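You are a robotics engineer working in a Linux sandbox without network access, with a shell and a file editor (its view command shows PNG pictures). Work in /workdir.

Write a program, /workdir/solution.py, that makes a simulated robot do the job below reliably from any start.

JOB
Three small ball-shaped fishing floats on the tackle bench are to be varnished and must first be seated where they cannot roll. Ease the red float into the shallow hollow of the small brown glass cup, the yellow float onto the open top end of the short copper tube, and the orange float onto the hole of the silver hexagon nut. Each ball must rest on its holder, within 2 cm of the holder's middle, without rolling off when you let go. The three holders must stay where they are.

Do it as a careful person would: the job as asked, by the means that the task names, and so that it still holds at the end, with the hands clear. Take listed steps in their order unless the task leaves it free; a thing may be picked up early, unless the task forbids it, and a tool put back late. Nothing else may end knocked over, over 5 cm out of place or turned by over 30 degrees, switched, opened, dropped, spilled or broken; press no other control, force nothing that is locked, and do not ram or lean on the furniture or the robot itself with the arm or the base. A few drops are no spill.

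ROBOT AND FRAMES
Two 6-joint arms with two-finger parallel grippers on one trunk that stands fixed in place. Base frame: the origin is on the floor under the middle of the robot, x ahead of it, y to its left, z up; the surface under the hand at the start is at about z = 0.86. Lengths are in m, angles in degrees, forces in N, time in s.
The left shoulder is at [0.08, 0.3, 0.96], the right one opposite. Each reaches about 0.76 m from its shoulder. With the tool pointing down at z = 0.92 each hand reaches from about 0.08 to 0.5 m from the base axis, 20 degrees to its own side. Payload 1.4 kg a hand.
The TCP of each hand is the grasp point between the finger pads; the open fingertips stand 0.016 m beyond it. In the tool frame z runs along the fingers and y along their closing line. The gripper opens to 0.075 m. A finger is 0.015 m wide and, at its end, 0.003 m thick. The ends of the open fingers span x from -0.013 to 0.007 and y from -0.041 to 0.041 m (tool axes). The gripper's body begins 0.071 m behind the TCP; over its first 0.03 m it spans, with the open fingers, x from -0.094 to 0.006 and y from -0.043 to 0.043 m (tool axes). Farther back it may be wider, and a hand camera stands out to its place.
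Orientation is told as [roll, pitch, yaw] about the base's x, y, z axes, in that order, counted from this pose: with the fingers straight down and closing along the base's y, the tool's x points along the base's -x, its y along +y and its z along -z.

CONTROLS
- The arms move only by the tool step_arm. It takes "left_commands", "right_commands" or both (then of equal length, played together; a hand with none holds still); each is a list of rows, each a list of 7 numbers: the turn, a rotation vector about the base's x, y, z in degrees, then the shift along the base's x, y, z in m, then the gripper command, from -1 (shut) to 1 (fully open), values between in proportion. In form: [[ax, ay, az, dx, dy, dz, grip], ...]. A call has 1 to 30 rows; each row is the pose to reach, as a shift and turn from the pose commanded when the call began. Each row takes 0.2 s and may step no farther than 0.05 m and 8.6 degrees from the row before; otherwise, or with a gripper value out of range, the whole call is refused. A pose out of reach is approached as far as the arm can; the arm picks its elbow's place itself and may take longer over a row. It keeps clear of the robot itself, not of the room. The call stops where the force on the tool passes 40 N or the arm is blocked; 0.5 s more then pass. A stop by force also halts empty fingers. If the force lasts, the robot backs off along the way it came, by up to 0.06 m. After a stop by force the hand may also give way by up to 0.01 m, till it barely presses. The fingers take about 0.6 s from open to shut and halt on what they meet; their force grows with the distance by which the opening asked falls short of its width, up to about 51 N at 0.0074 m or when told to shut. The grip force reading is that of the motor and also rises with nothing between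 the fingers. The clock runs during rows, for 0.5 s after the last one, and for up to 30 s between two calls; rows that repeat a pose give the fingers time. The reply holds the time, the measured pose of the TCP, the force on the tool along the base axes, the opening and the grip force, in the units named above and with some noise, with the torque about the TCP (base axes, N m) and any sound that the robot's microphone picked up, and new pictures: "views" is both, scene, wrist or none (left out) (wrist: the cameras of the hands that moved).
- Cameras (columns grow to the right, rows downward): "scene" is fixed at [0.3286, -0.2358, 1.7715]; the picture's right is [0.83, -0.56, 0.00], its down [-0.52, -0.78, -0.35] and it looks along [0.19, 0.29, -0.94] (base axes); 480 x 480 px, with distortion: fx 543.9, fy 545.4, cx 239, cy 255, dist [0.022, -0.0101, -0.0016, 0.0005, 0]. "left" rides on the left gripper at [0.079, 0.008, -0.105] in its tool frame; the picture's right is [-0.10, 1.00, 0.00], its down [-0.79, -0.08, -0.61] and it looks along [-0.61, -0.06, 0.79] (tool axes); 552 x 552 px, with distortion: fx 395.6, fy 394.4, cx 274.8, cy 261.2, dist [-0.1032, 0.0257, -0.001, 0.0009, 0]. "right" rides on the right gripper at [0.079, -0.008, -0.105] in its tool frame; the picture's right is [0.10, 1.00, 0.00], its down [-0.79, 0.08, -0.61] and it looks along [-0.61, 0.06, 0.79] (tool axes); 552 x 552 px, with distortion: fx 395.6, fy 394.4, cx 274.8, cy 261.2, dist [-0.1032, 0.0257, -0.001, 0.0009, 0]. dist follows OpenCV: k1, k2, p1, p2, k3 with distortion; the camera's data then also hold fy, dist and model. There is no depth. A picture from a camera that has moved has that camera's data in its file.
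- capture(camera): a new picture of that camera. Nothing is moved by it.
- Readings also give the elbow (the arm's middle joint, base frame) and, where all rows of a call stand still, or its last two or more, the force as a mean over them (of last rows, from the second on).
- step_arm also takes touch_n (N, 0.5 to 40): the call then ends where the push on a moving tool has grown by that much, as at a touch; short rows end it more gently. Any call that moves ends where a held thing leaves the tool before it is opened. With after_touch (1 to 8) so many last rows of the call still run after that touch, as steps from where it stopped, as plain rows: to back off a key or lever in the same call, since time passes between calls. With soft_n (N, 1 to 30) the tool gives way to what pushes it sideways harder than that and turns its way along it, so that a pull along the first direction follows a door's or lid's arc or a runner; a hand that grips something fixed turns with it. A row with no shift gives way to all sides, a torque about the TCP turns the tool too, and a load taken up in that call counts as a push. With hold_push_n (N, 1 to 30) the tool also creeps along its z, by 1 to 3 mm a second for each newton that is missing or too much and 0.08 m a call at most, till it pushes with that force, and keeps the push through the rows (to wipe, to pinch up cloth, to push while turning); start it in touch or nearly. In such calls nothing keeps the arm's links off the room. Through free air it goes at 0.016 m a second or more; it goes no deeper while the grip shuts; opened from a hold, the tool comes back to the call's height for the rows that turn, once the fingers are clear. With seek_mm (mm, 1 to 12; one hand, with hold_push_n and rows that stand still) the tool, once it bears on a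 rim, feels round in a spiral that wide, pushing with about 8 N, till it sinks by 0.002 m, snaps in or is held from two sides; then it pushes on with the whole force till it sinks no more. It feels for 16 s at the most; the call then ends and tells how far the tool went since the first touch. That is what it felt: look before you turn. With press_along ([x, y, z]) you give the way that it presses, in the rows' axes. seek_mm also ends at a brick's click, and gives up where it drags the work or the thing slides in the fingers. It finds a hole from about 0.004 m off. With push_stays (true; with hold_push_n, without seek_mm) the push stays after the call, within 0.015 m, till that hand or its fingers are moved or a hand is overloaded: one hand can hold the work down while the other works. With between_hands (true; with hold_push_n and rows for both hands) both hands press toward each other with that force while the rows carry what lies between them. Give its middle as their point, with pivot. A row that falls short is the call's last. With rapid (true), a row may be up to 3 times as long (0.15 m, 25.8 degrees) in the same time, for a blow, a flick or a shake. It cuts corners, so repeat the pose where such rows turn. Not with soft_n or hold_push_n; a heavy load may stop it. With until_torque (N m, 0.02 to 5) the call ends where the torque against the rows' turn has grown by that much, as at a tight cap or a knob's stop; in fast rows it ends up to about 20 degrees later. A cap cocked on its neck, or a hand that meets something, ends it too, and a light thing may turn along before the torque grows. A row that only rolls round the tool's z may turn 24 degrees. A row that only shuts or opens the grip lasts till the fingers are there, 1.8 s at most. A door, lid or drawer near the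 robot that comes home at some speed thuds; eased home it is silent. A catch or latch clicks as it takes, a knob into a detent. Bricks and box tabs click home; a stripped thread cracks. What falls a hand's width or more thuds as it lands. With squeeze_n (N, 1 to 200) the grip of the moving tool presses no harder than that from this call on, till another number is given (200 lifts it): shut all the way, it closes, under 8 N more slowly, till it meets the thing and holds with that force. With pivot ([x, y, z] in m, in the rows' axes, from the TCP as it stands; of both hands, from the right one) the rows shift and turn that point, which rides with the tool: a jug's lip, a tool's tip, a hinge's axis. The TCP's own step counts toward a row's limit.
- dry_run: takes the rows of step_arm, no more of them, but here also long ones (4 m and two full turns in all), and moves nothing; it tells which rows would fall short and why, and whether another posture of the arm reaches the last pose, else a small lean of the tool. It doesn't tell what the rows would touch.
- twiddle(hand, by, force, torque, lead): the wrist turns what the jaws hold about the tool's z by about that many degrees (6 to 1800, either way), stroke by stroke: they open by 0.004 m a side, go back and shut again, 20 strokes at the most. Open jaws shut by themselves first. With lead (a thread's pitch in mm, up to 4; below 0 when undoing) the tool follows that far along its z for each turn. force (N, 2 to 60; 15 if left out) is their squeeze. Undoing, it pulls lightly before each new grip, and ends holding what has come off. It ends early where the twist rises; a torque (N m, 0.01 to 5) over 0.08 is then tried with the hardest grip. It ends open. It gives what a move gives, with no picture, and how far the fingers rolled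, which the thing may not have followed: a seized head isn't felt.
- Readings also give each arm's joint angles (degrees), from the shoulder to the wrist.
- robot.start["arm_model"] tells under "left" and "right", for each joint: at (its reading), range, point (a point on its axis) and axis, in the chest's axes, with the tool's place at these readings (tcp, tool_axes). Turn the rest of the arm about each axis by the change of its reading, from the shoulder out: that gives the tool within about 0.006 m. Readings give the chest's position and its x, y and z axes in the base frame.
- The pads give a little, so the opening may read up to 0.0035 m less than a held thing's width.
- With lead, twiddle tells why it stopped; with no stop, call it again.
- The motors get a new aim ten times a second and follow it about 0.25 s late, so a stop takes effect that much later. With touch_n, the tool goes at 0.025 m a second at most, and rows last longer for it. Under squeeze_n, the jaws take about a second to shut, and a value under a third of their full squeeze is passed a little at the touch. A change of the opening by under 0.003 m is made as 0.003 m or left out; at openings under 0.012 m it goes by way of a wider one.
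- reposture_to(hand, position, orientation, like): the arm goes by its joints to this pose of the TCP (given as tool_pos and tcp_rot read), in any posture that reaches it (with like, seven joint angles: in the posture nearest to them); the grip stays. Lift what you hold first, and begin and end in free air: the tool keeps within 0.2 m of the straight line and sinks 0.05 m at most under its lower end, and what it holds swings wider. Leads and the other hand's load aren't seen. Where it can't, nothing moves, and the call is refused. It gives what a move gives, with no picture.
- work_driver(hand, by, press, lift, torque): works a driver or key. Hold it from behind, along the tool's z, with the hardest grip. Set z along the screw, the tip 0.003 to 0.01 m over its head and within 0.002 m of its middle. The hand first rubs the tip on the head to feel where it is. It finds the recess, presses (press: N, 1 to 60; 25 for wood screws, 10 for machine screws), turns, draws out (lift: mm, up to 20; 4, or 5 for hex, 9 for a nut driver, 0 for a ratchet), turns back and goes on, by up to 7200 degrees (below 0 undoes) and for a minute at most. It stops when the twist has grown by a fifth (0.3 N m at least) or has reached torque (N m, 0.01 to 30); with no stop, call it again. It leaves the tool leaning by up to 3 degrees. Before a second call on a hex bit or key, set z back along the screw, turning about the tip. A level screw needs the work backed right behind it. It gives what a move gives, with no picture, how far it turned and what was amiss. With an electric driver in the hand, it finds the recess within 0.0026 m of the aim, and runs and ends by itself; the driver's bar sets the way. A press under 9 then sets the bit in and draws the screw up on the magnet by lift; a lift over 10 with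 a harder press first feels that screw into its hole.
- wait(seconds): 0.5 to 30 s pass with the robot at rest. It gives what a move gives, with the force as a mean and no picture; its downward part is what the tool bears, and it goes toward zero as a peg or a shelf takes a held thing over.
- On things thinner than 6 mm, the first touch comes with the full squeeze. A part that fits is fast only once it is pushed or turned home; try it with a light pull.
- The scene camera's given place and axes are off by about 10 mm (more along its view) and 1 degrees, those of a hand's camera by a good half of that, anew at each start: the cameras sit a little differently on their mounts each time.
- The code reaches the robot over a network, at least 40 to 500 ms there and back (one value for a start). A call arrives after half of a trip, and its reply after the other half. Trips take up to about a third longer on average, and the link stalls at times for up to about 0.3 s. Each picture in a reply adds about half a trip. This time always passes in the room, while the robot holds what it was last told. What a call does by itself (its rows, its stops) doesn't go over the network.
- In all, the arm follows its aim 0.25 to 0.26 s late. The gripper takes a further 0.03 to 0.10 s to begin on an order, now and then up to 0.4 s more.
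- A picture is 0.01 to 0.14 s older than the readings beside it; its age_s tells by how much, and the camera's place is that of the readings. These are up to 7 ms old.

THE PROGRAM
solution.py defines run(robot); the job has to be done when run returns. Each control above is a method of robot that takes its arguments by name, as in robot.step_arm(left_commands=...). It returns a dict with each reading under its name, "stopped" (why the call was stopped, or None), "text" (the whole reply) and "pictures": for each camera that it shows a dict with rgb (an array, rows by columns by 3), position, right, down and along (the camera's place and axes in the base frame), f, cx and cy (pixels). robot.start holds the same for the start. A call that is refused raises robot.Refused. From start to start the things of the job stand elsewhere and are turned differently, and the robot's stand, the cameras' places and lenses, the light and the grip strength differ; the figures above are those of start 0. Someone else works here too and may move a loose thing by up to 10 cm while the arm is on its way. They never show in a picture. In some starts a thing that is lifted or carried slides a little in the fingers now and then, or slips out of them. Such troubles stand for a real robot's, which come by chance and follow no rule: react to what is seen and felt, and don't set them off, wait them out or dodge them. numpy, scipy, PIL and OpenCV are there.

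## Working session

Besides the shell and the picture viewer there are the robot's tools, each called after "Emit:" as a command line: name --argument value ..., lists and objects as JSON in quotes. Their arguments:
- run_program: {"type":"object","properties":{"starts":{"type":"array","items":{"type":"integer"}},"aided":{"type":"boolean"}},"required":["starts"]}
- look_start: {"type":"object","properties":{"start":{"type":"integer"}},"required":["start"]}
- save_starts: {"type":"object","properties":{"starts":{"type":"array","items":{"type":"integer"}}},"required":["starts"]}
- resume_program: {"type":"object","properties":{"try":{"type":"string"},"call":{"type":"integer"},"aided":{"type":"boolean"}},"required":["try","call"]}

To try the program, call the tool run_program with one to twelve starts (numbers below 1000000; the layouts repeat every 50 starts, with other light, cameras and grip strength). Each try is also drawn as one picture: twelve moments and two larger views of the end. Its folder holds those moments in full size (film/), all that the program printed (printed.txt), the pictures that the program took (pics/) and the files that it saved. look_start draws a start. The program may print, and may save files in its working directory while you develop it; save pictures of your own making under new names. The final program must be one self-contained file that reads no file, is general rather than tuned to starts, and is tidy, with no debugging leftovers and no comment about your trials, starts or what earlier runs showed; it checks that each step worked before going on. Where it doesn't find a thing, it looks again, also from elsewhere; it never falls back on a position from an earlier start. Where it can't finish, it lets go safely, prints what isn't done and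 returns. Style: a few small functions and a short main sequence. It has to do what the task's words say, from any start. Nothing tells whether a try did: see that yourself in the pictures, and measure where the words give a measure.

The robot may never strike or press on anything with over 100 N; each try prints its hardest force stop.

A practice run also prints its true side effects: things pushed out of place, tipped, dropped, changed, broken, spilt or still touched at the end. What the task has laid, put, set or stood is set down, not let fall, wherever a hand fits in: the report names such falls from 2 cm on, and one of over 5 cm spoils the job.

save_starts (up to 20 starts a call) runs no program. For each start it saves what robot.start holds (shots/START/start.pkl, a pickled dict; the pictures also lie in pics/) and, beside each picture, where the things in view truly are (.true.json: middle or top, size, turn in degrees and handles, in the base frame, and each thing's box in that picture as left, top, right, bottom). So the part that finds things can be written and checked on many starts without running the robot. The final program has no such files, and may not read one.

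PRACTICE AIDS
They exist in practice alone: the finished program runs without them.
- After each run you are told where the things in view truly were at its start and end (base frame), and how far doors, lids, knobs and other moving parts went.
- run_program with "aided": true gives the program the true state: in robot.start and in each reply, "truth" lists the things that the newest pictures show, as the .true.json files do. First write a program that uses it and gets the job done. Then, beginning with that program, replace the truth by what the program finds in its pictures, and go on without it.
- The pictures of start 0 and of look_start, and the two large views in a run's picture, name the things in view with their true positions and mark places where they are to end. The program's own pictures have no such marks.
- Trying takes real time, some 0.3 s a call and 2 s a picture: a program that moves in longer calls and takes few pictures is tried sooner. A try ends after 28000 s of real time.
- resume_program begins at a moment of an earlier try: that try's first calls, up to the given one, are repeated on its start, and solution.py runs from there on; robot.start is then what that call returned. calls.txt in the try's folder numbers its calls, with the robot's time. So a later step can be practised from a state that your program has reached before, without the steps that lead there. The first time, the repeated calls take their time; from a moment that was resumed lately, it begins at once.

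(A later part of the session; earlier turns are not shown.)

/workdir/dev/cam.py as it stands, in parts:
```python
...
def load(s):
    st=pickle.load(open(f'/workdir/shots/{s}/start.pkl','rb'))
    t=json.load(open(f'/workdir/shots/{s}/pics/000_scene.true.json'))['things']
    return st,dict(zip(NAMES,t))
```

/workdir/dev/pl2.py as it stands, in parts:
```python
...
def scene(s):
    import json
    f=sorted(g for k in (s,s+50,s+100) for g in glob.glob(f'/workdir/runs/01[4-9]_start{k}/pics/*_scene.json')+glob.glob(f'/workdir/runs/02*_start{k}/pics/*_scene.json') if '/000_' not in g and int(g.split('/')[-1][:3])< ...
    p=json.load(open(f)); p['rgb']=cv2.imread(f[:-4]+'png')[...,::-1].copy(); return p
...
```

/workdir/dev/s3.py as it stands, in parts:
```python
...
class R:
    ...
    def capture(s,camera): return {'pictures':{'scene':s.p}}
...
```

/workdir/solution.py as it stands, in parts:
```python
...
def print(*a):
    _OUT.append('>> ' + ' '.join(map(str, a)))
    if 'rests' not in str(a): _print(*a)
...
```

```bash
cd /workdir && python dev/p4.py -v '030_*'; grep -n "plan orange" runs/030_start40/out.txt | head -1; awk '/plan orange/{f=1} f' runs/030_start40/out.txt | cut -c1-200
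```

```text
start140 24 l cup  lean 48 legs 6 miss [ 3.6  0.2  0.7] held [ 3.1  0.7  1.0] tilt 2 creep [-0.1  1.3  0.0] end [ 3.9  1.2  0.0] 0
start140 46 l tube lean 50 legs 5 miss [-0.1 -0.2  1.1] held [-1.0 -0.1  1.0] tilt 1 creep [-0.3 -0.0 -1.3] end [-1.0 -0.1  0.0] 0
start140 79 r nut  lean 64 legs 5 miss [ 1.2  2.1 -0.2] held [ 1.0  1.0  0.0] tilt 90 creep [ 0.3  0.6  1.3] end [ 4.0  0.8 -1.0] 90
start40  22 r cup  lean 50 legs 5 miss [ 0.9 -0.0  0.7] held [-3.5 -2.8  2.0] tilt 5 creep [ 0.0  0.0 -0.1] end [-2.1 -2.3  0.0] 0
start40  44 l tube lean 54 legs 5 miss [ 0.1 -0.4  1.5] held [-2.0 -0.3  2.0] tilt 4 creep [ 0.1 -1.1  0.2] end [-1.0 -0.2  0.0] 0
start40  65 r nut  lean 62 legs 5 miss [-0.2 -0.5  1.5] held [-0.4 -2.2  2.0] tilt 6 creep [ 0.3  1.1  0.7] end [ 1.5 -1.6  0.0] 0
start49  22 r cup  lean 60 legs 5 miss [ 0.8  0.4  0.9] held [-0.4  1.4  2.0] tilt 7 creep [-0.0  0.1  0.2] end [ 1.4  0.4  0.0] 0
start49  51 l tube lean 56 legs 5 miss [-1.4  0.9 -0.2] held [-3.0  2.0  0.0] tilt 1 creep [ 0.0  0.0  0.1] end [-3.0  2.0  0.0] 0
start49  72 r nut  lean 44 legs 5 miss [ 2.5  0.1  1.8] held [ 4.4  0.9  2.0] tilt 1 creep [ 0.1  0.2  0.2] end [ 3.4  1.1  0.0] 0
start90  28 r cup  lean 50 legs 5 miss [ 3.6 -0.5  3.9] held [ 1.3 -3.4  3.0] tilt 7 creep [ 0.3 -0.1  0.3] end [ 1.9 -2.5  0.0] 0
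start90  49 l tube lean 50 legs 5 miss [-0.8 -0.1 -0.2] held [-1.1  0.8  0.0] tilt 0 creep [-0.0 -1.1  0.7] end [-1.1  0.8  0.0] 0
start90  70 r nut  lean 60 legs 5 miss [ 0.9  0.7  1.6] held [-1.9 -1.2  1.0] tilt 4 creep [ 1.0  2.9  3.8] end [ 0.2 -2.0  0.0] 0
12 held|miss|end mean [-0.3 -0.3  1.3  0.9  0.2  1.1  0.7 -0.2 -0.1] sd [ 2.3  1.7  0.9  1.5  0.7  1.1  2.3  1.5  0.3]
139:    plan orange cost 9.4 right (h12 l50) (h-19 l52)
    plan orange cost 9.4 right (h12 l50) (h-19 l52)
50 stand_off r [0.3079, -0.2163, 0.9909] miss [ 1.7 -0.7  0.4] w0.074 F[2.1, 1.0, 2.6] 
    locate orange 1.55 moved [ 2.7  1.7 15.5]
    skew [ 1.8  5.5 -1.9] mount [ 7.1  3.8 -0.1] [-0.97  0.    0.26]
    plan orange cost 10.7 right (h2 l50) (h-19 l52)
51 stand_off r [0.3066, -0.1957, 1.0022] miss [-0.1  0.  -3.8] w0.074 F[-0.1, -2.1, -2.0] 
    locate orange 1.61 moved [ 0.1  6.4 -4. ]
    locate orange 1.68 moved [-0.9  0.3  0.6]
    skew [ 3.   5.7 -3.6] mount [ 7.3  4.1 -0. ] [-0. -0.  1.]
52 pick_up/close_in/advance r [0.3497, -0.192, 0.9633] miss [ 1.1 -0.5  4.9] w0.060 F[-1.3, 0.3, 0.3] 
    locate orange 1.54 moved [ 2.6 -1.7  1.8]
    locate orange 1.57 moved [-0.1 -0.  -0.3]
    skew [ 2.4  5.  -2.9] mount [ 7.3  4.1 -0. ] [-0. -0.  1.]
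53 pick_up/close_in/advance r [0.3803, -0.1907, 0.9294] miss [-0.4  0.4  0.7] w0.060 F[-1.0, 1.0, 2.0] 
    locate orange 1.80 moved [-1.2 -0.6  1.1]
    locate orange 1.80 moved [-0.6 -0.1  0. ]
    skew [ 2.4  4.5 -2.9] mount [ 7.3  4.1 -0. ] [-0. -0.  1.]
54 pick_up/close_in/advance r [0.3935, -0.1903, 0.9093] miss [-1.   0.9 -3.6] w0.060 F[-2.2, -0.1, 0.8] 
    locate orange 1.61 moved [-0.1 -0.2 -0. ]
55 pick_up/close_in/advance r [0.3991, -0.1928, 0.9012] miss [-3.4 -1.8 -2.8] w0.060 F[-4.0, -0.2, 0.0] 
    locate orange 1.56 moved [ 0.1 -0.1  0. ]
56 pick_up/close_in/advance r [0.4079, -0.1911, 0.9001] miss [ 0.6 -0.2  1.2] w0.060 F[-3.8, -0.4, 0.5] 
    locate orange 1.59 moved [-0.   0.1 -0.3]
    locate orange 1.59 moved [ 0.6  0.1 -0. ]
57 pick_up/set_fingers r [0.408, -0.1913, 0.9001] miss [ 0.1 -0.2  0. ] w0.030 F[-2.5, -0.6, -0.2] 
58 pick_up/rise r [0.4119, -0.1897, 1.0012] miss [ 1.9  1.  -4. ] w0.030 F[2.2, -1.3, -2.5] 
    locate orange 1.33 moved [0.5 0.6 0. ]
    hold [1.2 0.5 9.1]
59 seat_float/stand_off r [0.6377, -0.1922, 1.015] miss [0.8 2.3 9.4] w0.030 F[-7.2, -1.7, -2.0] 
    locate orange 1.53 moved [-0.5 -0.   0.2]
    hold [1.2 0.3 8.8]
    locate nut 2.08 moved [ 2.5 -1.1  0. ]
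    locate nut 2.10 moved [ 1.  -0.5 -0.6]
    skew [ 3.1  5.3 -3.9] mount [ 7.3  4.1 -0. ] 
60 seat_float/close_in/advance r [0.6819, -0.2146, 0.9705] miss [-0.3 -1.4 -0.8] w0.030 F[-13.7, -3.3, -3.4] 
    locate orange 1.62 moved [-0.6  0.1  0.4]
    hold [1.  0.2 8.4]
    locate nut 2.18 moved [6.6 5.7 2.8]
    locate nut 2.21 moved [-0.8  0.3  0.3]
    skew [ 2.8  4.5 -3.5] mount [ 7.3  4.1 -0. ] 
61 seat_float/close_in/advance r [0.7169, -0.2147, 0.9464] miss [1.  1.4 3. ] w0.030 F[2.4, 2.2, 1.0] 
    locate orange 1.59 moved [ 0.  -0.2 -0.2]
    hold [1.2 0.1 8.6]
    locate nut 2.14 moved [3.1 4.6 2.3]
    locate nut 2.18 moved [0.1 0.  0. ]
    skew [ 3.   5.2 -3.7] mount [ 7.3  4.1 -0. ] 
62 seat_float/close_in/advance r [0.7316, -0.2158, 0.9248] miss [-1.1  0.5 -3.6] w0.030 F[-14.2, -2.0, -0.8] 
    locate orange 1.72 moved [ 0.6 -0.   0. ]
    hold [1.  0.2 8.7]
    locate nut 2.08 moved [3.5 3.1 0.6]
63 seat_float/close_in/advance r [0.7448, -0.2172, 0.9232] miss [ 2.4 -0.6  3.2] w0.030 F[-7.5, -1.7, -1.4] 
    locate orange 1.67 moved [ 0.6 -0.  -0.2]
    hold [1.1 0.4 9.1]
    locate nut 2.02 moved [3.4 3.9 1. ]
64 seat_float/close_in/advance r [0.7485, -0.2157, 0.9173] miss [-0.3 -0.4  1.5] w0.030 F[-7.2, -0.4, -0.5] 
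    locate orange 1.51 moved [-0.5  0.1  0.4]
    hold [0.9 0.3 8.6]
    locate nut 1.91 moved [4.3 0.6 0.4]
65 seat_float/let_go/set_fingers r [0.7491, -0.2147, 0.918] miss [0.6 1.  0.7] w0.052 F[-8.6, -1.0, -0.5] 
66 withdraw/clear_away/rise r [0.7475, -0.2166, 0.9806] miss [ -1.5  -1.9 -22.8] w0.052 F[0.0, 0.8, -2.0] 
67 withdraw/clear_away/rise r [0.7469, -0.2159, 1.0022] miss [ 0.4  0.8 -1.2] w0.052 F[-1.4, -0.1, -2.5] 
68 withdraw/clear_away r [0.4858, -0.1324, 1.0321] miss [ 2.7 -0.7 14.9] w0.052 F[4.6, 2.2, 1.3] 
69 withdraw/clear_away/park r [0.286, -0.4308, 0.9911] miss [-4.  -0.8  1.1] w0.075 F[-2.4, 1.6, -3.3] 
    survey {'cup': [0.601, 0.007, 0.872], 'tube': [0.68, 0.147, 0.894], 'nut': [0.719, -0.228, 0.87], 'red': [0.602, 0.002, 0.876], 'yellow': [0.691, 0.147, 0.876], 'orange': [0.724, -0.234, 0.876]} s
>> The red float rests on the cup.
>> The yellow float rests on the tube.
>> The orange float rests on the nut.
```

```bash
cd /workdir && python - <<'E'
import pickle,numpy as np
st=pickle.load(open('shots/0/start.pkl','rb'))
m=st['arm_model']['right']
for k,v in m.items(): print(k,v)
E
cat > dev/x_peek.py <<'E'
import numpy as np
def run(robot):
    s = robot.start
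    for h in ('left', 'right'): print(h, s[h + '_tool_pos'], s[h + '_tcp_rot'], s[h + '_grip_width'], s[h + '_joint angles'], s[h + '_wrist_force'], s[h + '_moment'])
    for c in ('right', 'left', 'scene'):
        r = robot.capture(camera=c)
        print(c, [(t['name'][:6], t['centre'], t.get('tilt')) for t in r['truth'] if t['name'] in ('bobber', 'hex nut', 'copper coupler')])
E
cp dev/x_peek.py solution.py; cat runs/029_start49/calls.txt | tr '\n' ';'
```

```text
at [-0.24, 7.81, 0.0, 118.39, 53.37, 90.29, -0.28]
range [[-148.0, 173.0], [-88.0, 118.0], [0.0, 0.0], [2.0, 175.0], [-88.0, 88.0], [2.0, 178.0], [-118.0, 118.0]]
point [[0.06, -0.3, -0.0409], [0.08, -0.3001, 0.0], [0.08, -0.3001, 0.0], [0.1159, -0.3002, 0.2616], [0.349, -0.3012, 0.1653], [0.3891, -0.3014, 0.0916], [0.3498, -0.3014, 0.056]]
axis [[0.0, 0.0, 1.0], [0.0042, 1.0, 0.0], [0.0, 0.0, 0.0], [0.0042, 1.0, 0.0], [0.0042, 1.0, 0.0], [-1.0, 0.0042, -0.0075], [0.0075, -0.005, -1.0]]
slides [False, False, False, False, False, False, False]
tcp [0.3068, -0.3021, -0.0753]
tool_axes [[-1.0, -0.0007, -0.0075], [-0.0007, 1.0, -0.005], [0.0075, -0.005, -1.0]]
1 1.6 s step_arm;2 4.1 s step_arm;3 5.9 s step_arm;4 8.4 s step_arm;5 9.1 s capture;6 17.1 s step_arm;7 22.6 s step_arm;8 26.5 s step_arm;9 30.4 s step_arm;10 32.7 s step_arm;11 34.8 s step_arm;12 36.5 s step_arm;13 38.2 s step_arm;14 42.7 s step_arm;15 44.6 s step_arm;16 48.0 s step_arm;17 51.5 s step_arm;18 54.4 s step_arm;19 57.0 s step_arm;20 59.2 s step_arm;21 61.5 s step_arm;22 64.5 s step_arm;23 66.3 s step_arm;24 67.7 s step_arm;25 70.3 s step_arm;26 74.2 s step_arm;27 74.6 s capture;28 81.8 s step_arm;29 84.4 s step_arm;30 87.4 s step_arm;31 89.9 s step_arm;32 91.8 s step_arm;33 93.5 s step_arm;34 95.2 s step_arm;35 99.8 s step_arm;36 102.0 s step_arm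;37 103.6 s step_arm;38 107.4 s step_arm;39 109.8 s step_arm;40 111.8 s step_arm;41 115.0 s step_arm;42 115.4 s capture;43 122.6 s step_arm;44 124.9 s step_arm;45 127.9 s step_arm;46 130.0 s step_arm;47 131.7 s step_arm;48 133.4 s step_arm;49 135.0 s step_arm;50 139.4 s step_arm;51 141.6 s step_arm;52 143.5 s step_arm;53 146.6 s step_arm;54 149.7 s step_arm;55 152.5 s step_arm;56 154.7 s step_arm;57 156.8 s step_arm;58 158.9 s step_arm;59 161.7 s step_arm;60 163.6 s step_arm;61 164.8 s step_arm;62 167.4 s step_arm;63 171.0 s step_arm;64 171.4 s capture;65 178.9 s step_arm;66 181.9 s step_arm;67 184.8 s step_arm;68 186.9 s step_arm;69 188.7 s step_arm;70 190.3 s step_arm;71 192.0 s step_arm;72 196.4 s step_arm;73 198.2 s step_arm;74 200.3 s step_arm;75 203.1 s step_arm;76 206.1 s step_arm;77 209.0 s step_arm;78 211.1 s step_arm;79 213.1 s step_arm;80 215.3 s step_arm;81 218.1 s step_arm;82 220.0 s step_arm;83 221.2 s step_arm;84 223.9 s step_arm;85 227.4 s step_arm;86 227.8 s capture;87 235.0 s step_arm;88 237.9 s step_arm;89 240.7 s step_arm;90 242.9 s step_arm;91 244.7 s step_arm;92 246.4 s step_arm;93 247.9 s step_arm;94 252.3 s step_arm;95 254.1 s step_arm;96 256.0 s step_arm;97 258.6 s step_arm;98 261.8 s step_arm;99 264.5 s step_arm;100 266.8 s step_arm;101 268.8 s step_arm;102 270.6 s step_arm;103 273.3 s step_arm;104 275.1 s step_arm;105 276.6 s step_arm;106 279.2 s step_arm;107 283.2 s step_arm;108 283.6 s capture;109 289.8 s step_arm;110 292.3 s step_arm;111 294.9 s step_arm;112 297.1 s step_arm;113 298.9 s step_arm;114 300.6 s step_arm;115 302.3 s step_arm;116 306.7 s step_arm;117 308.8 s step_arm;118 310.5 s step_arm;119 312.8 s step_arm;120 315.6 s step_arm;121 318.2 s step_arm;122 320.6 s step_arm;123 322.5 s step_arm;124 324.5 s step_arm;125 326.4 s step_arm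;126 329.2 s step_arm;127 331.0 s step_arm;128 332.3 s step_arm;129 334.9 s step_arm;130 337.8 s step_arm;131 338.1 s capture;132 344.6 s step_arm;133 347.8 s step_arm;134 351.2 s step_arm;135 353.4 s step_arm;136 355.5 s step_arm;137 357.1 s step_arm;138 358.8 s step_arm;139 363.2 s step_arm;140 365.4 s step_arm;141 367.3 s step_arm;142 370.1 s step_arm;143 374.4 s step_arm;144 377.3 s step_arm;145 379.9 s step_arm;146 382.0 s step_arm;147 383.9 s step_arm;148 386.9 s step_arm;149 388.9 s step_arm;150 390.2 s step_arm;151 392.9 s step_arm;152 396.1 s step_arm;153 396.5 s capture;
```

Emit:
resume_program --try "029_start40" --call 65 --aided true

```text
start 40: the program ran to its end; ended at 187 s after 3 calls; force stops 0; side effects: bobber is still touched; picture: runs/031_start40/film.png
truly, at the start (base frame, m): bobber middle [0.495, 0.018, 0.876], turned -29.0 degrees; copper coupler middle [0.7, 0.14, 0.877], turned 30.0 degrees; bobber middle [0.418, -0.029, 0.876], turned -116.0 degrees; caster cup middle [0.623, -0.001, 0.866], turned 1.0 degrees; bobber middle [0.418, -0.198, 0.876], turned -156.0 degrees; hex nut middle [0.746, -0.235, 0.865], turned 102.0 degrees; reel cloth middle [0.47, -0.36, 0.86], its own corners [[0.563, -0.457, 0.86], [0.556, -0.257, 0.86], [0.377, -0.263, 0.86], [0.384, -0.463, 0.86]], 100% lying open; paint brush middle [0.47, 0.23, 0.868], turned 90.0 degrees; sanding block middle [0.51, 0.45, 0.875], turned 90.0 degrees; middle top tackle chest drawer middle [0.615, 0.305, 0.702], slid to 0.0 (shut 0.0, open 0.385); spooler crank middle [0.67, 0.366, 0.977], turned to 0.0 degrees (shut 0.0, open 360.0); varnish tin middle [0.72, -0.31, 0.895], turned 0.0 degrees; right top tackle chest drawer middle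 [0.614, -0.109, 0.703], slid to 0.0 (shut 0.0, open 0.385); middle second tackle chest drawer middle [0.615, 0.305, 0.517], slid to 0.0 (shut 0.0, open 0.385); dock sign middle [0.47, -0.73, 0.88], turned -90.0 degrees; battery pack middle [0.82, -0.19, 0.905], turned 0.0 degrees
truly, at the end (base frame, m): bobber middle [0.698, 0.14, 0.91], turned 1.0 degrees; copper coupler middle [0.7, 0.14, 0.877], turned 30.0 degrees; bobber middle [0.622, -0.002, 0.888], turned -126.0 degrees; caster cup middle [0.623, -0.001, 0.866], turned 1.0 degrees; bobber middle [0.749, -0.238, 0.888], turned 171.0 degrees; hex nut middle [0.746, -0.235, 0.865], turned 102.0 degrees; varnish tin middle [0.72, -0.31, 0.895], turned 0.0 degrees; battery pack middle [0.82, -0.19, 0.905], turned 0.0 degrees; dock lamp switch middle [0.835, -0.41, 0.938], turned to -0.0 degrees (shut 0.0, open 50.0); dock lamp middle [0.861, -0.381, 1.0], turned -90.0 degrees; charger switch middle [0.75, 0.01, 0.879], turned to -0.0 degrees (shut 0.0, open 50.0); sanding block middle [0.51, 0.45, 0.875], turned 90.0 degrees; pack charger cord middle [0.956, -0.084, 0.89]; pack charger plug middle [0.987, -0.15, 1.02], turned -90.0 degrees; paint brush middle [0.47, 0.23, 0.868], turned 90.0 degrees; reel cloth middle [0.47, -0.36, 0.86], its own corners [[0.563, -0.457, 0.86], [0.556, -0.257, 0.86], [0.377, -0.263, 0.86], [0.384, -0.463, 0.86]], 100% lying open
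truly, parts that move: middle top tackle chest drawer slides from 0 (shut) to 385 (open) mm: 0 at the start, 0 to 0 on the way, 0 at the end; spooler crank turns from 0 (shut) to 360 (open) degrees: 0 at the start, 0 to 0 on the way, 0 at the end; right top tackle chest drawer slides from 0 (shut) to 385 (open) mm: 0 at the start, 0 to 0 on the way, 0 at the end; middle second tackle chest drawer slides from 0 (shut) to 385 (open) mm: 0 at the start, 0 to 0 on the way, 0 at the end; aerator switch turns from 0 (shut) to 50 (open) degrees: -0 at the start, -0 to -0 on the way, -0 at the end; charger switch turns from 0 (shut) to 50 (open) degrees: -0 at the start, -0 to -0 on the way, -0 at the end; right second tackle chest drawer slides from 0 (shut) to 385 (open) mm: 0 at the start, 0 to 0 on the way, 0 at the end; dock lamp switch turns from 0 (shut) to 50 (open) degrees: -0 at the start, -0 to -0 on the way, -0 at the end
left [0.2864, 0.4282, 0.9898] [-0.5, -12.7, 30.8] 0.075 [-29.9, -4.8, 0.0, 106.2, 65.9, 89.7, 0.9] [-2.6, -1.7, -1.9] [0.05, -0.01, 0.04]
right [0.7538, -0.2157, 0.9181] [10.6, -62.6, -28.6] 0.0312 [11.6, 68.3, 0.0, 32.7, 18.8, 115.0, 19.1] [0.1, 0.2, 1.8] [0.04, 0.03, 0.05]
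right [('bobber', [0.698, 0.14, 0.91], 0), ('copper', [0.7, 0.14, 0.877], 0), ('bobber', [0.622, -0.002, 0.888], 0), ('bobber', [0.749, -0.238, 0.888], 7), ('hex nu', [0.746, -0.235, 0.865], 0)]
left [('bobber', [0.698, 0.14, 0.91], 0), ('copper', [0.7, 0.14, 0.877], 0), ('bobber', [0.622, -0.002, 0.888], 0), ('bobber', [0.749, -0.238, 0.888], 7), ('hex nu', [0.746, -0.235, 0.865], 0)]
scene [('bobber', [0.698, 0.14, 0.91], 0), ('copper', [0.7, 0.14, 0.877], 0), ('bobber', [0.622, -0.002, 0.888], 0), ('bobber', [0.749, -0.238, 0.888], 7), ('hex nu', [0.746, -0.235, 0.865], 0)]
```

Emit:
resume_program --try "029_start40" --call 66 --aided true

```text
start 40: the program ran to its end; ended at 189 s after 3 calls; force stops 0; side effects: none; picture: runs/032_start40/film.png
truly, at the start (base frame, m): bobber middle [0.495, 0.018, 0.876], turned -29.0 degrees; copper coupler middle [0.7, 0.14, 0.877], turned 30.0 degrees; bobber middle [0.418, -0.029, 0.876], turned -116.0 degrees; caster cup middle [0.623, -0.001, 0.866], turned 1.0 degrees; bobber middle [0.418, -0.198, 0.876], turned -156.0 degrees; hex nut middle [0.746, -0.235, 0.865], turned 102.0 degrees; reel cloth middle [0.47, -0.36, 0.86], its own corners [[0.563, -0.457, 0.86], [0.556, -0.257, 0.86], [0.377, -0.263, 0.86], [0.384, -0.463, 0.86]], 100% lying open; paint brush middle [0.47, 0.23, 0.868], turned 90.0 degrees; sanding block middle [0.51, 0.45, 0.875], turned 90.0 degrees; middle top tackle chest drawer middle [0.615, 0.305, 0.702], slid to 0.0 (shut 0.0, open 0.385); spooler crank middle [0.67, 0.366, 0.977], turned to 0.0 degrees (shut 0.0, open 360.0); varnish tin middle [0.72, -0.31, 0.895], turned 0.0 degrees; right top tackle chest drawer middle [0.614, -0.109, 0.703],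 slid to 0.0 (shut 0.0, open 0.385); middle second tackle chest drawer middle [0.615, 0.305, 0.517], slid to 0.0 (shut 0.0, open 0.385); dock sign middle [0.47, -0.73, 0.88], turned -90.0 degrees; battery pack middle [0.82, -0.19, 0.905], turned 0.0 degrees
truly, at the end (base frame, m): bobber middle [0.698, 0.14, 0.91], turned 1.0 degrees; copper coupler middle [0.7, 0.14, 0.877], turned 30.0 degrees; bobber middle [0.622, -0.002, 0.888], turned -126.0 degrees; caster cup middle [0.623, -0.001, 0.866], turned 1.0 degrees; bobber middle [0.798, -0.245, 0.875], turned 49.0 degrees; hex nut middle [0.746, -0.235, 0.865], turned 102.0 degrees; varnish tin middle [0.72, -0.313, 0.895], turned -1.0 degrees; battery pack middle [0.82, -0.19, 0.905], turned 0.0 degrees; dock lamp switch middle [0.835, -0.41, 0.938], turned to -0.0 degrees (shut 0.0, open 50.0); dock lamp middle [0.861, -0.381, 1.0], turned -90.0 degrees; charger switch middle [0.75, 0.01, 0.879], turned to -0.0 degrees (shut 0.0, open 50.0); sanding block middle [0.51, 0.45, 0.875], turned 90.0 degrees; pack charger cord middle [0.956, -0.084, 0.89]; pack charger plug middle [0.987, -0.15, 1.02], turned -90.0 degrees; paint brush middle [0.47, 0.23, 0.868], turned 90.0 degrees; reel spool middle [0.47, 0.64, 0.878], turned -90.0 degrees
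truly, parts that move: middle top tackle chest drawer slides from 0 (shut) to 385 (open) mm: 0 at the start, 0 to 0 on the way, 0 at the end; spooler crank turns from 0 (shut) to 360 (open) degrees: 0 at the start, 0 to 0 on the way, 0 at the end; right top tackle chest drawer slides from 0 (shut) to 385 (open) mm: 0 at the start, 0 to 0 on the way, 0 at the end; middle second tackle chest drawer slides from 0 (shut) to 385 (open) mm: 0 at the start, 0 to 0 on the way, 0 at the end; dock lamp switch turns from 0 (shut) to 50 (open) degrees: -0 at the start, -0 to -0 on the way, -0 at the end; charger switch turns from 0 (shut) to 50 (open) degrees: -0 at the start, -0 to -0 on the way, -0 at the end
left [0.2864, 0.4282, 0.9898] [-0.5, -12.7, 30.8] 0.075 [-29.9, -4.8, 0.0, 106.2, 65.9, 89.7, 0.9] [-2.6, -1.7, -1.9] [0.0, -0.01, 0.03]
right [0.7555, -0.2142, 0.9192] [10.8, -62.9, -28.4] 0.0532 [11.7, 68.8, 0.0, 31.9, 18.9, 114.8, 18.9] [-6.8, -1.3, 0.9] [0.04, -0.02, 0.0]
right [('bobber', [0.698, 0.14, 0.91], 0), ('copper', [0.7, 0.14, 0.877], 0), ('bobber', [0.622, -0.002, 0.888], 0), ('bobber', [0.798, -0.245, 0.875], 90), ('hex nu', [0.746, -0.235, 0.865], 0)]
left [('bobber', [0.698, 0.14, 0.91], 0), ('copper', [0.7, 0.14, 0.877], 0), ('bobber', [0.622, -0.002, 0.888], 0), ('bobber', [0.798, -0.245, 0.875], 90), ('hex nu', [0.746, -0.235, 0.865], 0)]
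scene [('bobber', [0.698, 0.14, 0.91], 0), ('copper', [0.7, 0.14, 0.877], 0), ('bobber', [0.622, -0.002, 0.888], 0), ('bobber', [0.798, -0.245, 0.875], 90), ('hex nu', [0.746, -0.235, 0.865], 0)]
```

Emit:
resume_program --try "029_start49" --call 58 --aided true

```text
start 49: the program ran to its end; ended at 161 s after 3 calls; force stops 0; side effects: bobber is still touched; picture: runs/033_start49/film.png
truly, at the start (base frame, m): bobber middle [0.523, -0.011, 0.876], turned -104.0 degrees; copper coupler middle [0.706, 0.129, 0.877], turned 151.0 degrees; bobber middle [0.387, -0.024, 0.876], turned -74.0 degrees; caster cup middle [0.695, 0.011, 0.866], turned -75.0 degrees; bobber middle [0.507, -0.127, 0.876], turned -102.0 degrees; hex nut middle [0.689, -0.195, 0.865], turned -52.0 degrees; reel cloth middle [0.47, -0.36, 0.86], its own corners [[0.563, -0.457, 0.86], [0.556, -0.257, 0.86], [0.377, -0.263, 0.86], [0.384, -0.463, 0.86]], 100% lying open; paint brush middle [0.43, 0.184, 0.868], turned 90.0 degrees; sanding block middle [0.47, 0.404, 0.875], turned 90.0 degrees; varnish tin middle [0.68, -0.356, 0.895], turned 0.0 degrees; right top tackle chest drawer middle [0.614, -0.109, 0.703], slid to 0.0 (shut 0.0, open 0.385); middle top tackle chest drawer middle [0.615, 0.305, 0.702], slid to 0.0 (shut 0.0, open 0.385); spooler crank middle [0.67, 0.366, 0.977], turned to 0.0 degrees (shut 0.0, open 360.0); battery pack middle [0.82, -0.19, 0.905], turned 0.0 degrees
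truly, at the end (base frame, m): bobber middle [0.698, 0.134, 0.911], turned 60.0 degrees; copper coupler middle [0.706, 0.129, 0.877], turned 151.0 degrees; bobber middle [0.707, 0.013, 0.888], turned -93.0 degrees; caster cup middle [0.699, 0.011, 0.866], turned -76.0 degrees; bobber middle [0.507, -0.127, 0.876], turned -102.0 degrees; hex nut middle [0.689, -0.195, 0.865], turned -52.0 degrees; charger switch middle [0.75, 0.01, 0.879], turned to -0.0 degrees (shut 0.0, open 50.0); battery pack middle [0.87, 0.25, 0.905], turned 0.0 degrees; spooler crank middle [0.67, 0.366, 0.977], turned to 0.0 degrees (shut 0.0, open 360.0); reel cloth middle [0.47, -0.36, 0.86], its own corners [[0.563, -0.457, 0.86], [0.556, -0.257, 0.86], [0.377, -0.263, 0.86], [0.384, -0.463, 0.86]], 100% lying open; battery pack middle [0.87, 0.33, 0.905], turned 0.0 degrees; paint brush middle [0.43, 0.184, 0.868], turned 90.0 degrees; middle top tackle chest drawer middle [0.615, 0.305, 0.702], slid to 0.0 (shut 0.0, open 0.385); right top tackle chest drawer middle [0.614, -0.109, 0.703], slid to 0.0 (shut 0.0, open 0.385); pack charger cord middle [0.956, -0.084, 0.89]; sanding block middle [0.47, 0.404, 0.875], turned 90.0 degrees
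truly, parts that move: right top tackle chest drawer slides from 0 (shut) to 385 (open) mm: 0 at the start, 0 to 0 on the way, 0 at the end; middle top tackle chest drawer slides from 0 (shut) to 385 (open) mm: 0 at the start, 0 to 0 on the way, 0 at the end; spooler crank turns from 0 (shut) to 360 (open) degrees: 0 at the start, 0 to 0 on the way, 0 at the end; charger switch turns from 0 (shut) to 50 (open) degrees: -0 at the start, -0 to -0 on the way, -0 at the end; right second tackle chest drawer slides from 0 (shut) to 385 (open) mm: 0 at the start, 0 to 0 on the way, 0 at the end
left [0.6913, 0.1298, 0.9292] [6.8, -54.4, -36.8] 0.0298 [12.8, 54.3, 0.0, 51.6, 20.5, 77.3, -14.1] [-1.8, 1.1, 0.7] [0.02, 0.02, -0.09]
right [0.2885, -0.4309, 0.9912] [-1.6, -10.6, -27.5] 0.0745 [-28.8, -2.1, 0.0, 103.2, 68.3, 91.4, -1.2] [0.4, 0.7, 1.4] [-0.01, 0.03, 0.0]
right [('bobber', [0.698, 0.134, 0.911], 90), ('copper', [0.706, 0.129, 0.877], 0), ('bobber', [0.707, 0.013, 0.888], 0), ('bobber', [0.507, -0.127, 0.876], 0), ('hex nu', [0.689, -0.195, 0.865], 0)]
left [('bobber', [0.698, 0.134, 0.911], 90), ('copper', [0.706, 0.129, 0.877], 0), ('bobber', [0.707, 0.013, 0.888], 0), ('bobber', [0.507, -0.127, 0.876], 0), ('hex nu', [0.689, -0.195, 0.865], 0)]
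scene [('bobber', [0.698, 0.134, 0.911], 90), ('copper', [0.706, 0.129, 0.877], 0), ('bobber', [0.707, 0.013, 0.888], 0), ('bobber', [0.507, -0.127, 0.876], 0), ('hex nu', [0.689, -0.195, 0.865], 0)]
```

Emit:
resume_program --try "029_start49" --call 80 --aided true

```text
start 49: the program ran to its end; ended at 217 s after 3 calls; force stops 0; side effects: bobber is still touched; picture: runs/034_start49/film.png
truly, at the start (base frame, m): bobber middle [0.523, -0.011, 0.876], turned -104.0 degrees; copper coupler middle [0.706, 0.129, 0.877], turned 151.0 degrees; bobber middle [0.387, -0.024, 0.876], turned -74.0 degrees; caster cup middle [0.695, 0.011, 0.866], turned -75.0 degrees; bobber middle [0.507, -0.127, 0.876], turned -102.0 degrees; hex nut middle [0.689, -0.195, 0.865], turned -52.0 degrees; reel cloth middle [0.47, -0.36, 0.86], its own corners [[0.563, -0.457, 0.86], [0.556, -0.257, 0.86], [0.377, -0.263, 0.86], [0.384, -0.463, 0.86]], 100% lying open; paint brush middle [0.43, 0.184, 0.868], turned 90.0 degrees; sanding block middle [0.47, 0.404, 0.875], turned 90.0 degrees; varnish tin middle [0.68, -0.356, 0.895], turned 0.0 degrees; right top tackle chest drawer middle [0.614, -0.109, 0.703], slid to 0.0 (shut 0.0, open 0.385); middle top tackle chest drawer middle [0.615, 0.305, 0.702], slid to 0.0 (shut 0.0, open 0.385); spooler crank middle [0.67, 0.366, 0.977], turned to 0.0 degrees (shut 0.0, open 360.0); battery pack middle [0.82, -0.19, 0.905], turned 0.0 degrees
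truly, at the end (base frame, m): bobber middle [0.706, 0.007, 0.889], turned -84.0 degrees; caster cup middle [0.699, 0.011, 0.866], turned -76.0 degrees; bobber middle [0.507, -0.127, 0.876], turned -102.0 degrees; hex nut middle [0.689, -0.195, 0.865], turned -52.0 degrees; charger switch middle [0.75, 0.01, 0.879], turned to -0.0 degrees (shut 0.0, open 50.0); right top tackle chest drawer middle [0.614, -0.109, 0.703], slid to 0.0 (shut 0.0, open 0.385); reel cloth middle [0.47, -0.36, 0.86], its own corners [[0.563, -0.457, 0.86], [0.556, -0.257, 0.86], [0.377, -0.263, 0.86], [0.384, -0.463, 0.86]], 100% lying open; battery pack middle [0.82, -0.19, 0.905], turned 0.0 degrees; pack charger cord middle [0.956, -0.084, 0.89]; battery pack middle [0.87, 0.25, 0.905], turned 0.0 degrees; paint brush middle [0.43, 0.184, 0.868], turned 90.0 degrees; pack charger plug middle [0.987, -0.15, 1.02], turned -90.0 degrees; spooler crank middle [0.67, 0.366, 0.977], turned to 0.0 degrees (shut 0.0, open 360.0); battery pack middle [0.87, 0.33, 0.905], turned 0.0 degrees; dock sign middle [0.47, -0.73, 0.88], turned -90.0 degrees; varnish tin middle [0.68, -0.356, 0.895], turned 0.0 degrees
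truly, parts that move: right top tackle chest drawer slides from 0 (shut) to 385 (open) mm: 0 at the start, 0 to 0 on the way, 0 at the end; middle top tackle chest drawer slides from 0 (shut) to 385 (open) mm: 0 at the start, 0 to 0 on the way, 0 at the end; spooler crank turns from 0 (shut) to 360 (open) degrees: 0 at the start, 0 to 0 on the way, 0 at the end; charger switch turns from 0 (shut) to 50 (open) degrees: -0 at the start, -0 to -0 on the way, -0 at the end
left [0.6884, 0.0046, 0.9093] [4.6, -59.5, -24.0] 0.0296 [26.7, 64.6, 0.0, 40.1, 15.9, 96.9, 1.4] [-8.2, 3.9, -1.1] [-0.03, -0.1, -0.01]
right [0.2885, -0.431, 0.9912] [-1.6, -10.6, -27.5] 0.0745 [-28.8, -2.1, 0.0, 103.2, 68.3, 91.4, -1.2] [0.4, 0.7, 1.4] [-0.01, 0.02, 0.0]
right [('bobber', [0.64, 0.177, 0.875], 90), ('copper', [0.706, 0.129, 0.877], 0), ('bobber', [0.706, 0.007, 0.889], 1), ('bobber', [0.507, -0.127, 0.876], 0), ('hex nu', [0.689, -0.195, 0.865], 0)]
left [('bobber', [0.64, 0.177, 0.875], 90), ('copper', [0.706, 0.129, 0.877], 0), ('bobber', [0.706, 0.007, 0.889], 1), ('bobber', [0.507, -0.127, 0.876], 0), ('hex nu', [0.689, -0.195, 0.865], 0)]
scene [('bobber', [0.706, 0.007, 0.889], 1), ('bobber', [0.507, -0.127, 0.876], 0), ('hex nu', [0.689, -0.195, 0.865], 0)]
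```

Emit:
resume_program --try "029_start49" --call 102 --aided true

```text
start 49: the program ran to its end; ended at 272 s after 3 calls; force stops 0; side effects: bobber is still touched; picture: runs/035_start49/film.png
truly, at the start (base frame, m): bobber middle [0.523, -0.011, 0.876], turned -104.0 degrees; copper coupler middle [0.706, 0.129, 0.877], turned 151.0 degrees; bobber middle [0.387, -0.024, 0.876], turned -74.0 degrees; caster cup middle [0.695, 0.011, 0.866], turned -75.0 degrees; bobber middle [0.507, -0.127, 0.876], turned -102.0 degrees; hex nut middle [0.689, -0.195, 0.865], turned -52.0 degrees; reel cloth middle [0.47, -0.36, 0.86], its own corners [[0.563, -0.457, 0.86], [0.556, -0.257, 0.86], [0.377, -0.263, 0.86], [0.384, -0.463, 0.86]], 100% lying open; paint brush middle [0.43, 0.184, 0.868], turned 90.0 degrees; sanding block middle [0.47, 0.404, 0.875], turned 90.0 degrees; varnish tin middle [0.68, -0.356, 0.895], turned 0.0 degrees; right top tackle chest drawer middle [0.614, -0.109, 0.703], slid to 0.0 (shut 0.0, open 0.385); middle top tackle chest drawer middle [0.615, 0.305, 0.702], slid to 0.0 (shut 0.0, open 0.385); spooler crank middle [0.67, 0.366, 0.977], turned to 0.0 degrees (shut 0.0, open 360.0); battery pack middle [0.82, -0.19, 0.905], turned 0.0 degrees
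truly, at the end (base frame, m): bobber middle [0.7, 0.009, 0.89], turned -105.0 degrees; caster cup middle [0.699, 0.011, 0.866], turned -76.0 degrees; bobber middle [0.507, -0.127, 0.876], turned -102.0 degrees; hex nut middle [0.689, -0.195, 0.865], turned -52.0 degrees; charger switch middle [0.75, 0.01, 0.879], turned to -0.0 degrees (shut 0.0, open 50.0); reel cloth middle [0.47, -0.36, 0.86], its own corners [[0.563, -0.457, 0.86], [0.556, -0.257, 0.86], [0.377, -0.263, 0.86], [0.384, -0.463, 0.86]], 100% lying open; right top tackle chest drawer middle [0.614, -0.109, 0.703], slid to 0.0 (shut 0.0, open 0.385); battery pack middle [0.82, -0.19, 0.905], turned 0.0 degrees; pack charger cord middle [0.956, -0.084, 0.89]; battery pack middle [0.87, 0.25, 0.905], turned 0.0 degrees; paint brush middle [0.43, 0.184, 0.868], turned 90.0 degrees; middle top tackle chest drawer middle [0.615, 0.305, 0.702], slid to 0.0 (shut 0.0, open 0.385); pack charger plug middle [0.987, -0.15, 1.02], turned -90.0 degrees; spooler crank middle [0.67, 0.366, 0.977], turned to 0.0 degrees (shut 0.0, open 360.0); battery pack middle [0.87, 0.33, 0.905], turned 0.0 degrees; dock sign middle [0.47, -0.73, 0.88], turned -90.0 degrees
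truly, parts that move: right top tackle chest drawer slides from 0 (shut) to 385 (open) mm: 0 at the start, 0 to 0 on the way, 0 at the end; middle top tackle chest drawer slides from 0 (shut) to 385 (open) mm: 0 at the start, 0 to 0 on the way, 0 at the end; spooler crank turns from 0 (shut) to 360 (open) degrees: 0 at the start, 0 to 0 on the way, 0 at the end; charger switch turns from 0 (shut) to 50 (open) degrees: -0 at the start, -0 to -0 on the way, -0 at the end
left [0.6911, 0.0054, 0.912] [8.7, -60.7, -48.8] 0.0298 [22.4, 64.9, 0.0, 39.8, 15.2, 75.7, -12.9] [-8.9, 4.2, -1.1] [-0.01, -0.1, -0.1]
right [0.2885, -0.4309, 0.9912] [-1.6, -10.6, -27.5] 0.0745 [-28.8, -2.1, 0.0, 103.2, 68.3, 91.4, -1.2] [0.4, 0.7, 1.4] [-0.01, 0.03, 0.0]
right [('bobber', [0.7, 0.009, 0.89], 1), ('bobber', [0.507, -0.127, 0.876], 0), ('hex nu', [0.689, -0.195, 0.865], 0)]
left [('bobber', [0.7, 0.009, 0.89], 1), ('bobber', [0.507, -0.127, 0.876], 0), ('hex nu', [0.689, -0.195, 0.865], 0)]
scene [('bobber', [0.7, 0.009, 0.89], 1), ('bobber', [0.507, -0.127, 0.876], 0), ('hex nu', [0.689, -0.195, 0.865], 0)]
```

```bash
cd /workdir && ls runs/*/log.pkl | wc -l; ls runs/031_start40 runs/031_start40/pics; python - <<'E'
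import json,glob,numpy as np
rows=[]
for s in range(40):
    T={}
    for f in glob.glob(f'shots/{s}/**/*.true.json',recursive=True):
        j=json.load(open(f)); j=j if isinstance(j,list) else j.get('things',j)
        for t in j:
            if t['name'] in('hex nut','caster cup','copper coupler'): T[t['name']]=t.get('centre') or t.get('middle')
    for n,c in T.items(): rows.append((min(np.hypot(c[0]-.06,c[1]-y) for y in(.3,-.3)),s,n))
for s,L in {40:[(.7,.14),(.623,0),(.746,-.235)],41:[(.568,.187),(.696,.014),(.67,-.236)],42:[(.571,.118),(.623,.033),(.515,-.231)],43:[(.615,.321),(.714,.028),(.641,-.08)],44:[(.722,.253),(.605,.129),(.625,-.208)],45:[(.582,.166),(.645,.04),(.595,-.18)],46:[(.607,.265),(.517,-.023),(.658,-.082)],47:[(.659,.297),(.611,-.086),(.561,-.234)],48:[(.651,.188),(.803,-.069),(.616,-.193)],49:[(.706,.129),(.695,.011),(.689,-.195)]}.items():
    for n,c in zip(('copper coupler','caster cup','hex nut'),L): rows.append((min(np.hypot(c[0]-.06,c[1]-y) for y in(.3,-.3)),s,n))
rows.sort(reverse=True); print(len(rows)); print([(round(r,3),s,n.split()[1]) for r,s,n in rows[:40]])
E
```

```text
79
runs/031_start40:
calls.txt
film
film.png
pics
printed.txt
solution.py

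runs/031_start40/pics:
089_right.json
089_right.png
090_right.json
090_right.png
091_left.json
091_left.png
092_scene.json
092_scene.png
150
[(np.float64(0.778), 48, 'cup'), (np.float64(0.715), 22, 'nut'), (np.float64(0.712), 23, 'cup'), (np.float64(0.708), 43, 'cup'), (np.float64(0.7), 16, 'cup'), (np.float64(0.698), 49, 'cup'), (np.float64(0.697), 41, 'cup'), (np.float64(0.689), 40, 'nut'), (np.float64(0.686), 26, 'cup'), (np.float64(0.685), 13, 'coupler'), (np.float64(0.684), 28, 'cup'), (np.float64(0.675), 12, 'nut'), (np.float64(0.67), 16, 'coupler'), (np.float64(0.67), 17, 'coupler'), (np.float64(0.668), 49, 'coupler'), (np.float64(0.667), 18, 'cup'), (np.float64(0.664), 34, 'cup'), (np.float64(0.664), 44, 'coupler'), (np.float64(0.66), 40, 'coupler'), (np.float64(0.657), 30, 'coupler'), (np.float64(0.656), 23, 'nut'), (np.float64(0.655), 3, 'coupler'), (np.float64(0.654), 9, 'cup'), (np.float64(0.651), 33, 'cup'), (np.float64(0.651), 18, 'nut'), (np.float64(0.651), 35, 'cup'), (np.float64(0.65), 3, 'nut'), (np.float64(0.648), 14, 'coupler'), (np.float64(0.644), 21, 'coupler'), (np.float64(0.642), 36, 'cup'), (np.float64(0.641), 3, 'cup'), (np.float64(0.64), 45, 'cup'), (np.float64(0.638), 27, 'cup'), (np.float64(0.638), 40, 'cup'), (np.float64(0.638), 34, 'coupler'), (np.float64(0.638), 49, 'nut'), (np.float64(0.636), 46, 'nut'), (np.float64(0.632), 13, 'cup'), (np.float64(0.631), 24, 'cup'), (np.float64(0.628), 31, 'nut')]
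```

```bash
cd /workdir && ls runs/*/log.pkl | cut -d/ -f2 | tr '\n' ' '; echo; python dev/p4.py '01[6-9]_*' '02*' '030*' 2>&1 | tail -60
```

```text
005_start13 005_start16 005_start8 006_start1 006_start11 006_start12 006_start17 006_start18 006_start19 006_start3 006_start4 006_start9 007_start50 007_start52 007_start55 007_start57 011_start0 012_start1 012_start12 012_start2 012_start3 012_start4 012_start5 012_start6 012_start7 013_start1 013_start3 014_start10 014_start11 014_start13 014_start14 014_start15 014_start16 014_start17 014_start18 014_start19 014_start8 014_start9 015_start19 016_start0 016_start10 016_start16 016_start17 016_start19 016_start9 017_start51 017_start52 017_start53 017_start54 017_start55 017_start56 017_start57 017_start58 017_start63 017_start64 018_start102 018_start112 018_start115 019_start103 019_start108 019_start110 019_start116 019_start119 020_start102 020_start111 021_start102 021_start118 024_start87 028_start104 028_start118 028_start137 028_start187 028_start37 028_start78 028_start88 030_start140 030_start40 030_start49 030_start90 
start51  63 r nut  lean 37 legs 5 miss [ 3.4  0.1  1.6] held [ 6.0 -1.2  1.0] tilt 3 creep [ 0.5 -0.1  1.1] end [ 5.0 -0.8  0.0] 0
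start55  43 l tube lean 37 legs 5 miss [ 0.8 -0.3  1.7] held [-1.0 -1.0  3.0] tilt 1 creep [ 0.7 -0.6  0.1] end [-0.0 -1.0  0.0] 0
start55  63 r nut  lean 36 legs 5 miss [ 2.8 -0.5  1.6] held [ 5.0 -0.8  1.0] tilt 2 creep [ 0.1 -1.2  0.4] end [ 5.0 -0.8  0.0] 0
start118 89 r nut  lean 47 legs 6 miss [ 5.6  2.5 -2.3] held [ 3.9  3.2  1.0] tilt 1 creep [-6.6  0.3 -7.7] end [ 3.9  3.2  0.0] 0
start118 22 r cup  lean 50 legs 5 miss [ 2.2 -0.1  4.1] held [ 6.1  1.8  0.0] tilt 1 creep [ 0.1  0.3 -0.3] end [ 6.1  1.8  0.0] 0
start37  43 l tube lean 41 legs 6 miss [ 5.8  1.5  0.7] held [ 7.9  1.6  0.0] tilt 0 creep [-2.8 -0.2 -1.6] end [ 7.9  1.6  0.0] 0
start90  28 r cup  lean 50 legs 5 miss [ 3.6 -0.5  3.9] held [ 1.3 -3.4  3.0] tilt 7 creep [ 0.3 -0.1  0.3] end [ 1.9 -2.5  0.0] 0
106 held|miss|end mean [ 0.7  0.1  0.9  0.7  0.0  0.8  0.8  0.1 -0.0] sd [ 2.0  1.3  0.7  1.5  0.7  0.9  1.9  1.2  0.1]
```

```bash
cd /workdir && for f in x_probe x_creep x_step x_faults; do echo "== $f"; cat dev/$f.py | head -50; done
```

```text
== x_probe
import numpy as np
def balls(r):
    B=[np.array(x.get('middle') or x.get('centre')) for x in r.get('truth',[]) if x['name']=='bobber']
    red=[b for b in B if np.linalg.norm(b-[.522,-.032,.888])<.02 and b[2]<.897]
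    held=min(B,key=lambda b:np.linalg.norm(b-r['right_tool_pos']))
    return (red[0] if red else None),held
def run(robot):
    r=robot.start
    def go(p,n=3):
        d=p-np.array(r['right_tool_pos'])
        return robot.step_arm(right_commands=[[0,0,0,*(d*min(j/n,1)).tolist(),-1] for j in range(1,n+2)],views='wrist')
    h=np.radians(26.5); f=np.array([np.cos(h),np.sin(h),0]); l=np.array([-f[1],f[0],0]); up=np.array([0,0,1.])
    off=np.array(r['right_tool_pos'])-balls(r)[1]
    red0=balls(r)[0]
    for back,lat in [(.024,.017),(.035,.017),(.05,.017),(.035,0),(.05,0),(.035,.03),(.05,.03),(.035,-.017),(.07,.017)]:
        p=red0+back*f-lat*l+off
        r=go(np.array(r['right_tool_pos'])*[1,1,0]+up*(p[2]+.065)); r=go(p+.06*up); r=go(p+.05*up)
        red1=balls(r)[0]
        if red1 is None: print('red not seen'); red1=red0
        for dz in np.arange(.044,.004,-.003):
            r=go(p+dz*up,1); red,held=balls(r)
            hit=red is not None and np.linalg.norm(red-red1)>.0005
            if hit or r['right_tool_pos'][2]-p[2]-dz>.006: break
        d=red1-held
        print((back,lat),'hit' if hit else 'none','red rel. to held: fwd %.0f left %.0f up %.0f'%(d@f*1e3,d@l*1e3,d[2]*1e3),'red',red1,red,'miss z %.1f'%((r['right_tool_pos'][2]-p[2]-dz)*1e3),r['right_tcp_rot'])
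== x_creep

_sf = Arm.set_fingers
def still(self, opening):
    self.move(self.tcp, settle=5)
    _sf(self, opening)
Arm.set_fingers = still
== x_step
import numpy as np
N=int('NNN'); ROWS=int('RRR')
def show(r):
    print(r['time_s'],r['right_tool_pos'],r['right_joint angles'],r['right_wrist_force'],[(x.get('middle') or x.get('centre')) for x in r.get('truth',[]) if x['name']=='bobber'][-2:])
def run(robot):
    show(robot.start)
    d=np.array([0.031,0.0048,-0.0319])/N
    for k in range(N):
        rows=[[0,0,0,*(d*min(j/ROWS,1)).tolist(),-1] for j in range(1,ROWS+2)]
        show(robot.step_arm(right_commands=rows,views='wrist'))
== x_faults


# ---- practice-only: exercise fallback branches
_sv, _pl, _N = Bench.survey, plan, {'n': 0, 'relay': 0, 'off': 0}
def _survey(b):
    _sv(b); _N['n'] += 1
    if _N['n'] == 1:
        b.places.pop('red'); b.places.pop('cup')
    if 'red' in b.seated and not _N['off']:
        _N['off'] = 1; b.places['tube'] = b.places['tube'] + [-0.02, -0.045, 0]
Bench.survey = _survey
def plan(arms, bench, colour, tried):
    if colour == 'orange' and _N['relay'] < 2:
        _N['relay'] += 1
        stop = free_place(bench); _OUT.append('    stopover %s' % stop)
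        return *best_transfer(arms, bench, colour, bench.places[colour], stop, tried)[1:], stop
    return _pl(arms, bench, colour, tried)
```

```bash
cd /workdir && python - <<'E'
import cv2,numpy as np
a=cv2.imread('runs/031_start40/pics/090_right.png'); s=cv2.imread('runs/031_start40/pics/092_scene.png')
import glob
s2=cv2.imread(sorted(glob.glob('runs/032_start40/pics/*scene.png'))[-1])
b=cv2.imread(sorted(glob.glob('runs/033_start49/pics/*left.png'))[-1])
c=cv2.imread(sorted(glob.glob('runs/034_start49/pics/*left.png'))[-1])
a2=cv2.imread(sorted(glob.glob('runs/032_start40/pics/*right.png'))[-1])
z=lambda s:cv2.resize(s[80:264,160:344],(552,552),interpolation=cv2.INTER_CUBIC)
cv2.imwrite('dev/v.png',np.vstack([np.hstack([a,z(s),z(s2)]),np.hstack([a2,b,c])]))
E
cat > dev/x_rel.py <<'E'
import numpy as np
def show(tag, r):
    print(tag, r['right_tool_pos'], r['right_grip_width'], r['right_wrist_force'], [(t['name'][:6], t['centre'], t.get('tilt')) for t in r['truth'] if t['name'] in ('bobber', 'hex nut', 'varnish tin') and t['centre'][1] < -0.1])
def run(robot):
    r = robot.start
    for w in (0.037, 0.041, 0.045, 0.049, 0.053):
        r = robot.step_arm(right_commands=[[0, 0, 0, 0, 0, 0, 2 * w / 0.075 - 1]] * 5, views='both'); show(w, r)
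E
cp dev/x_rel.py solution.py
```

```text
(no output)
```

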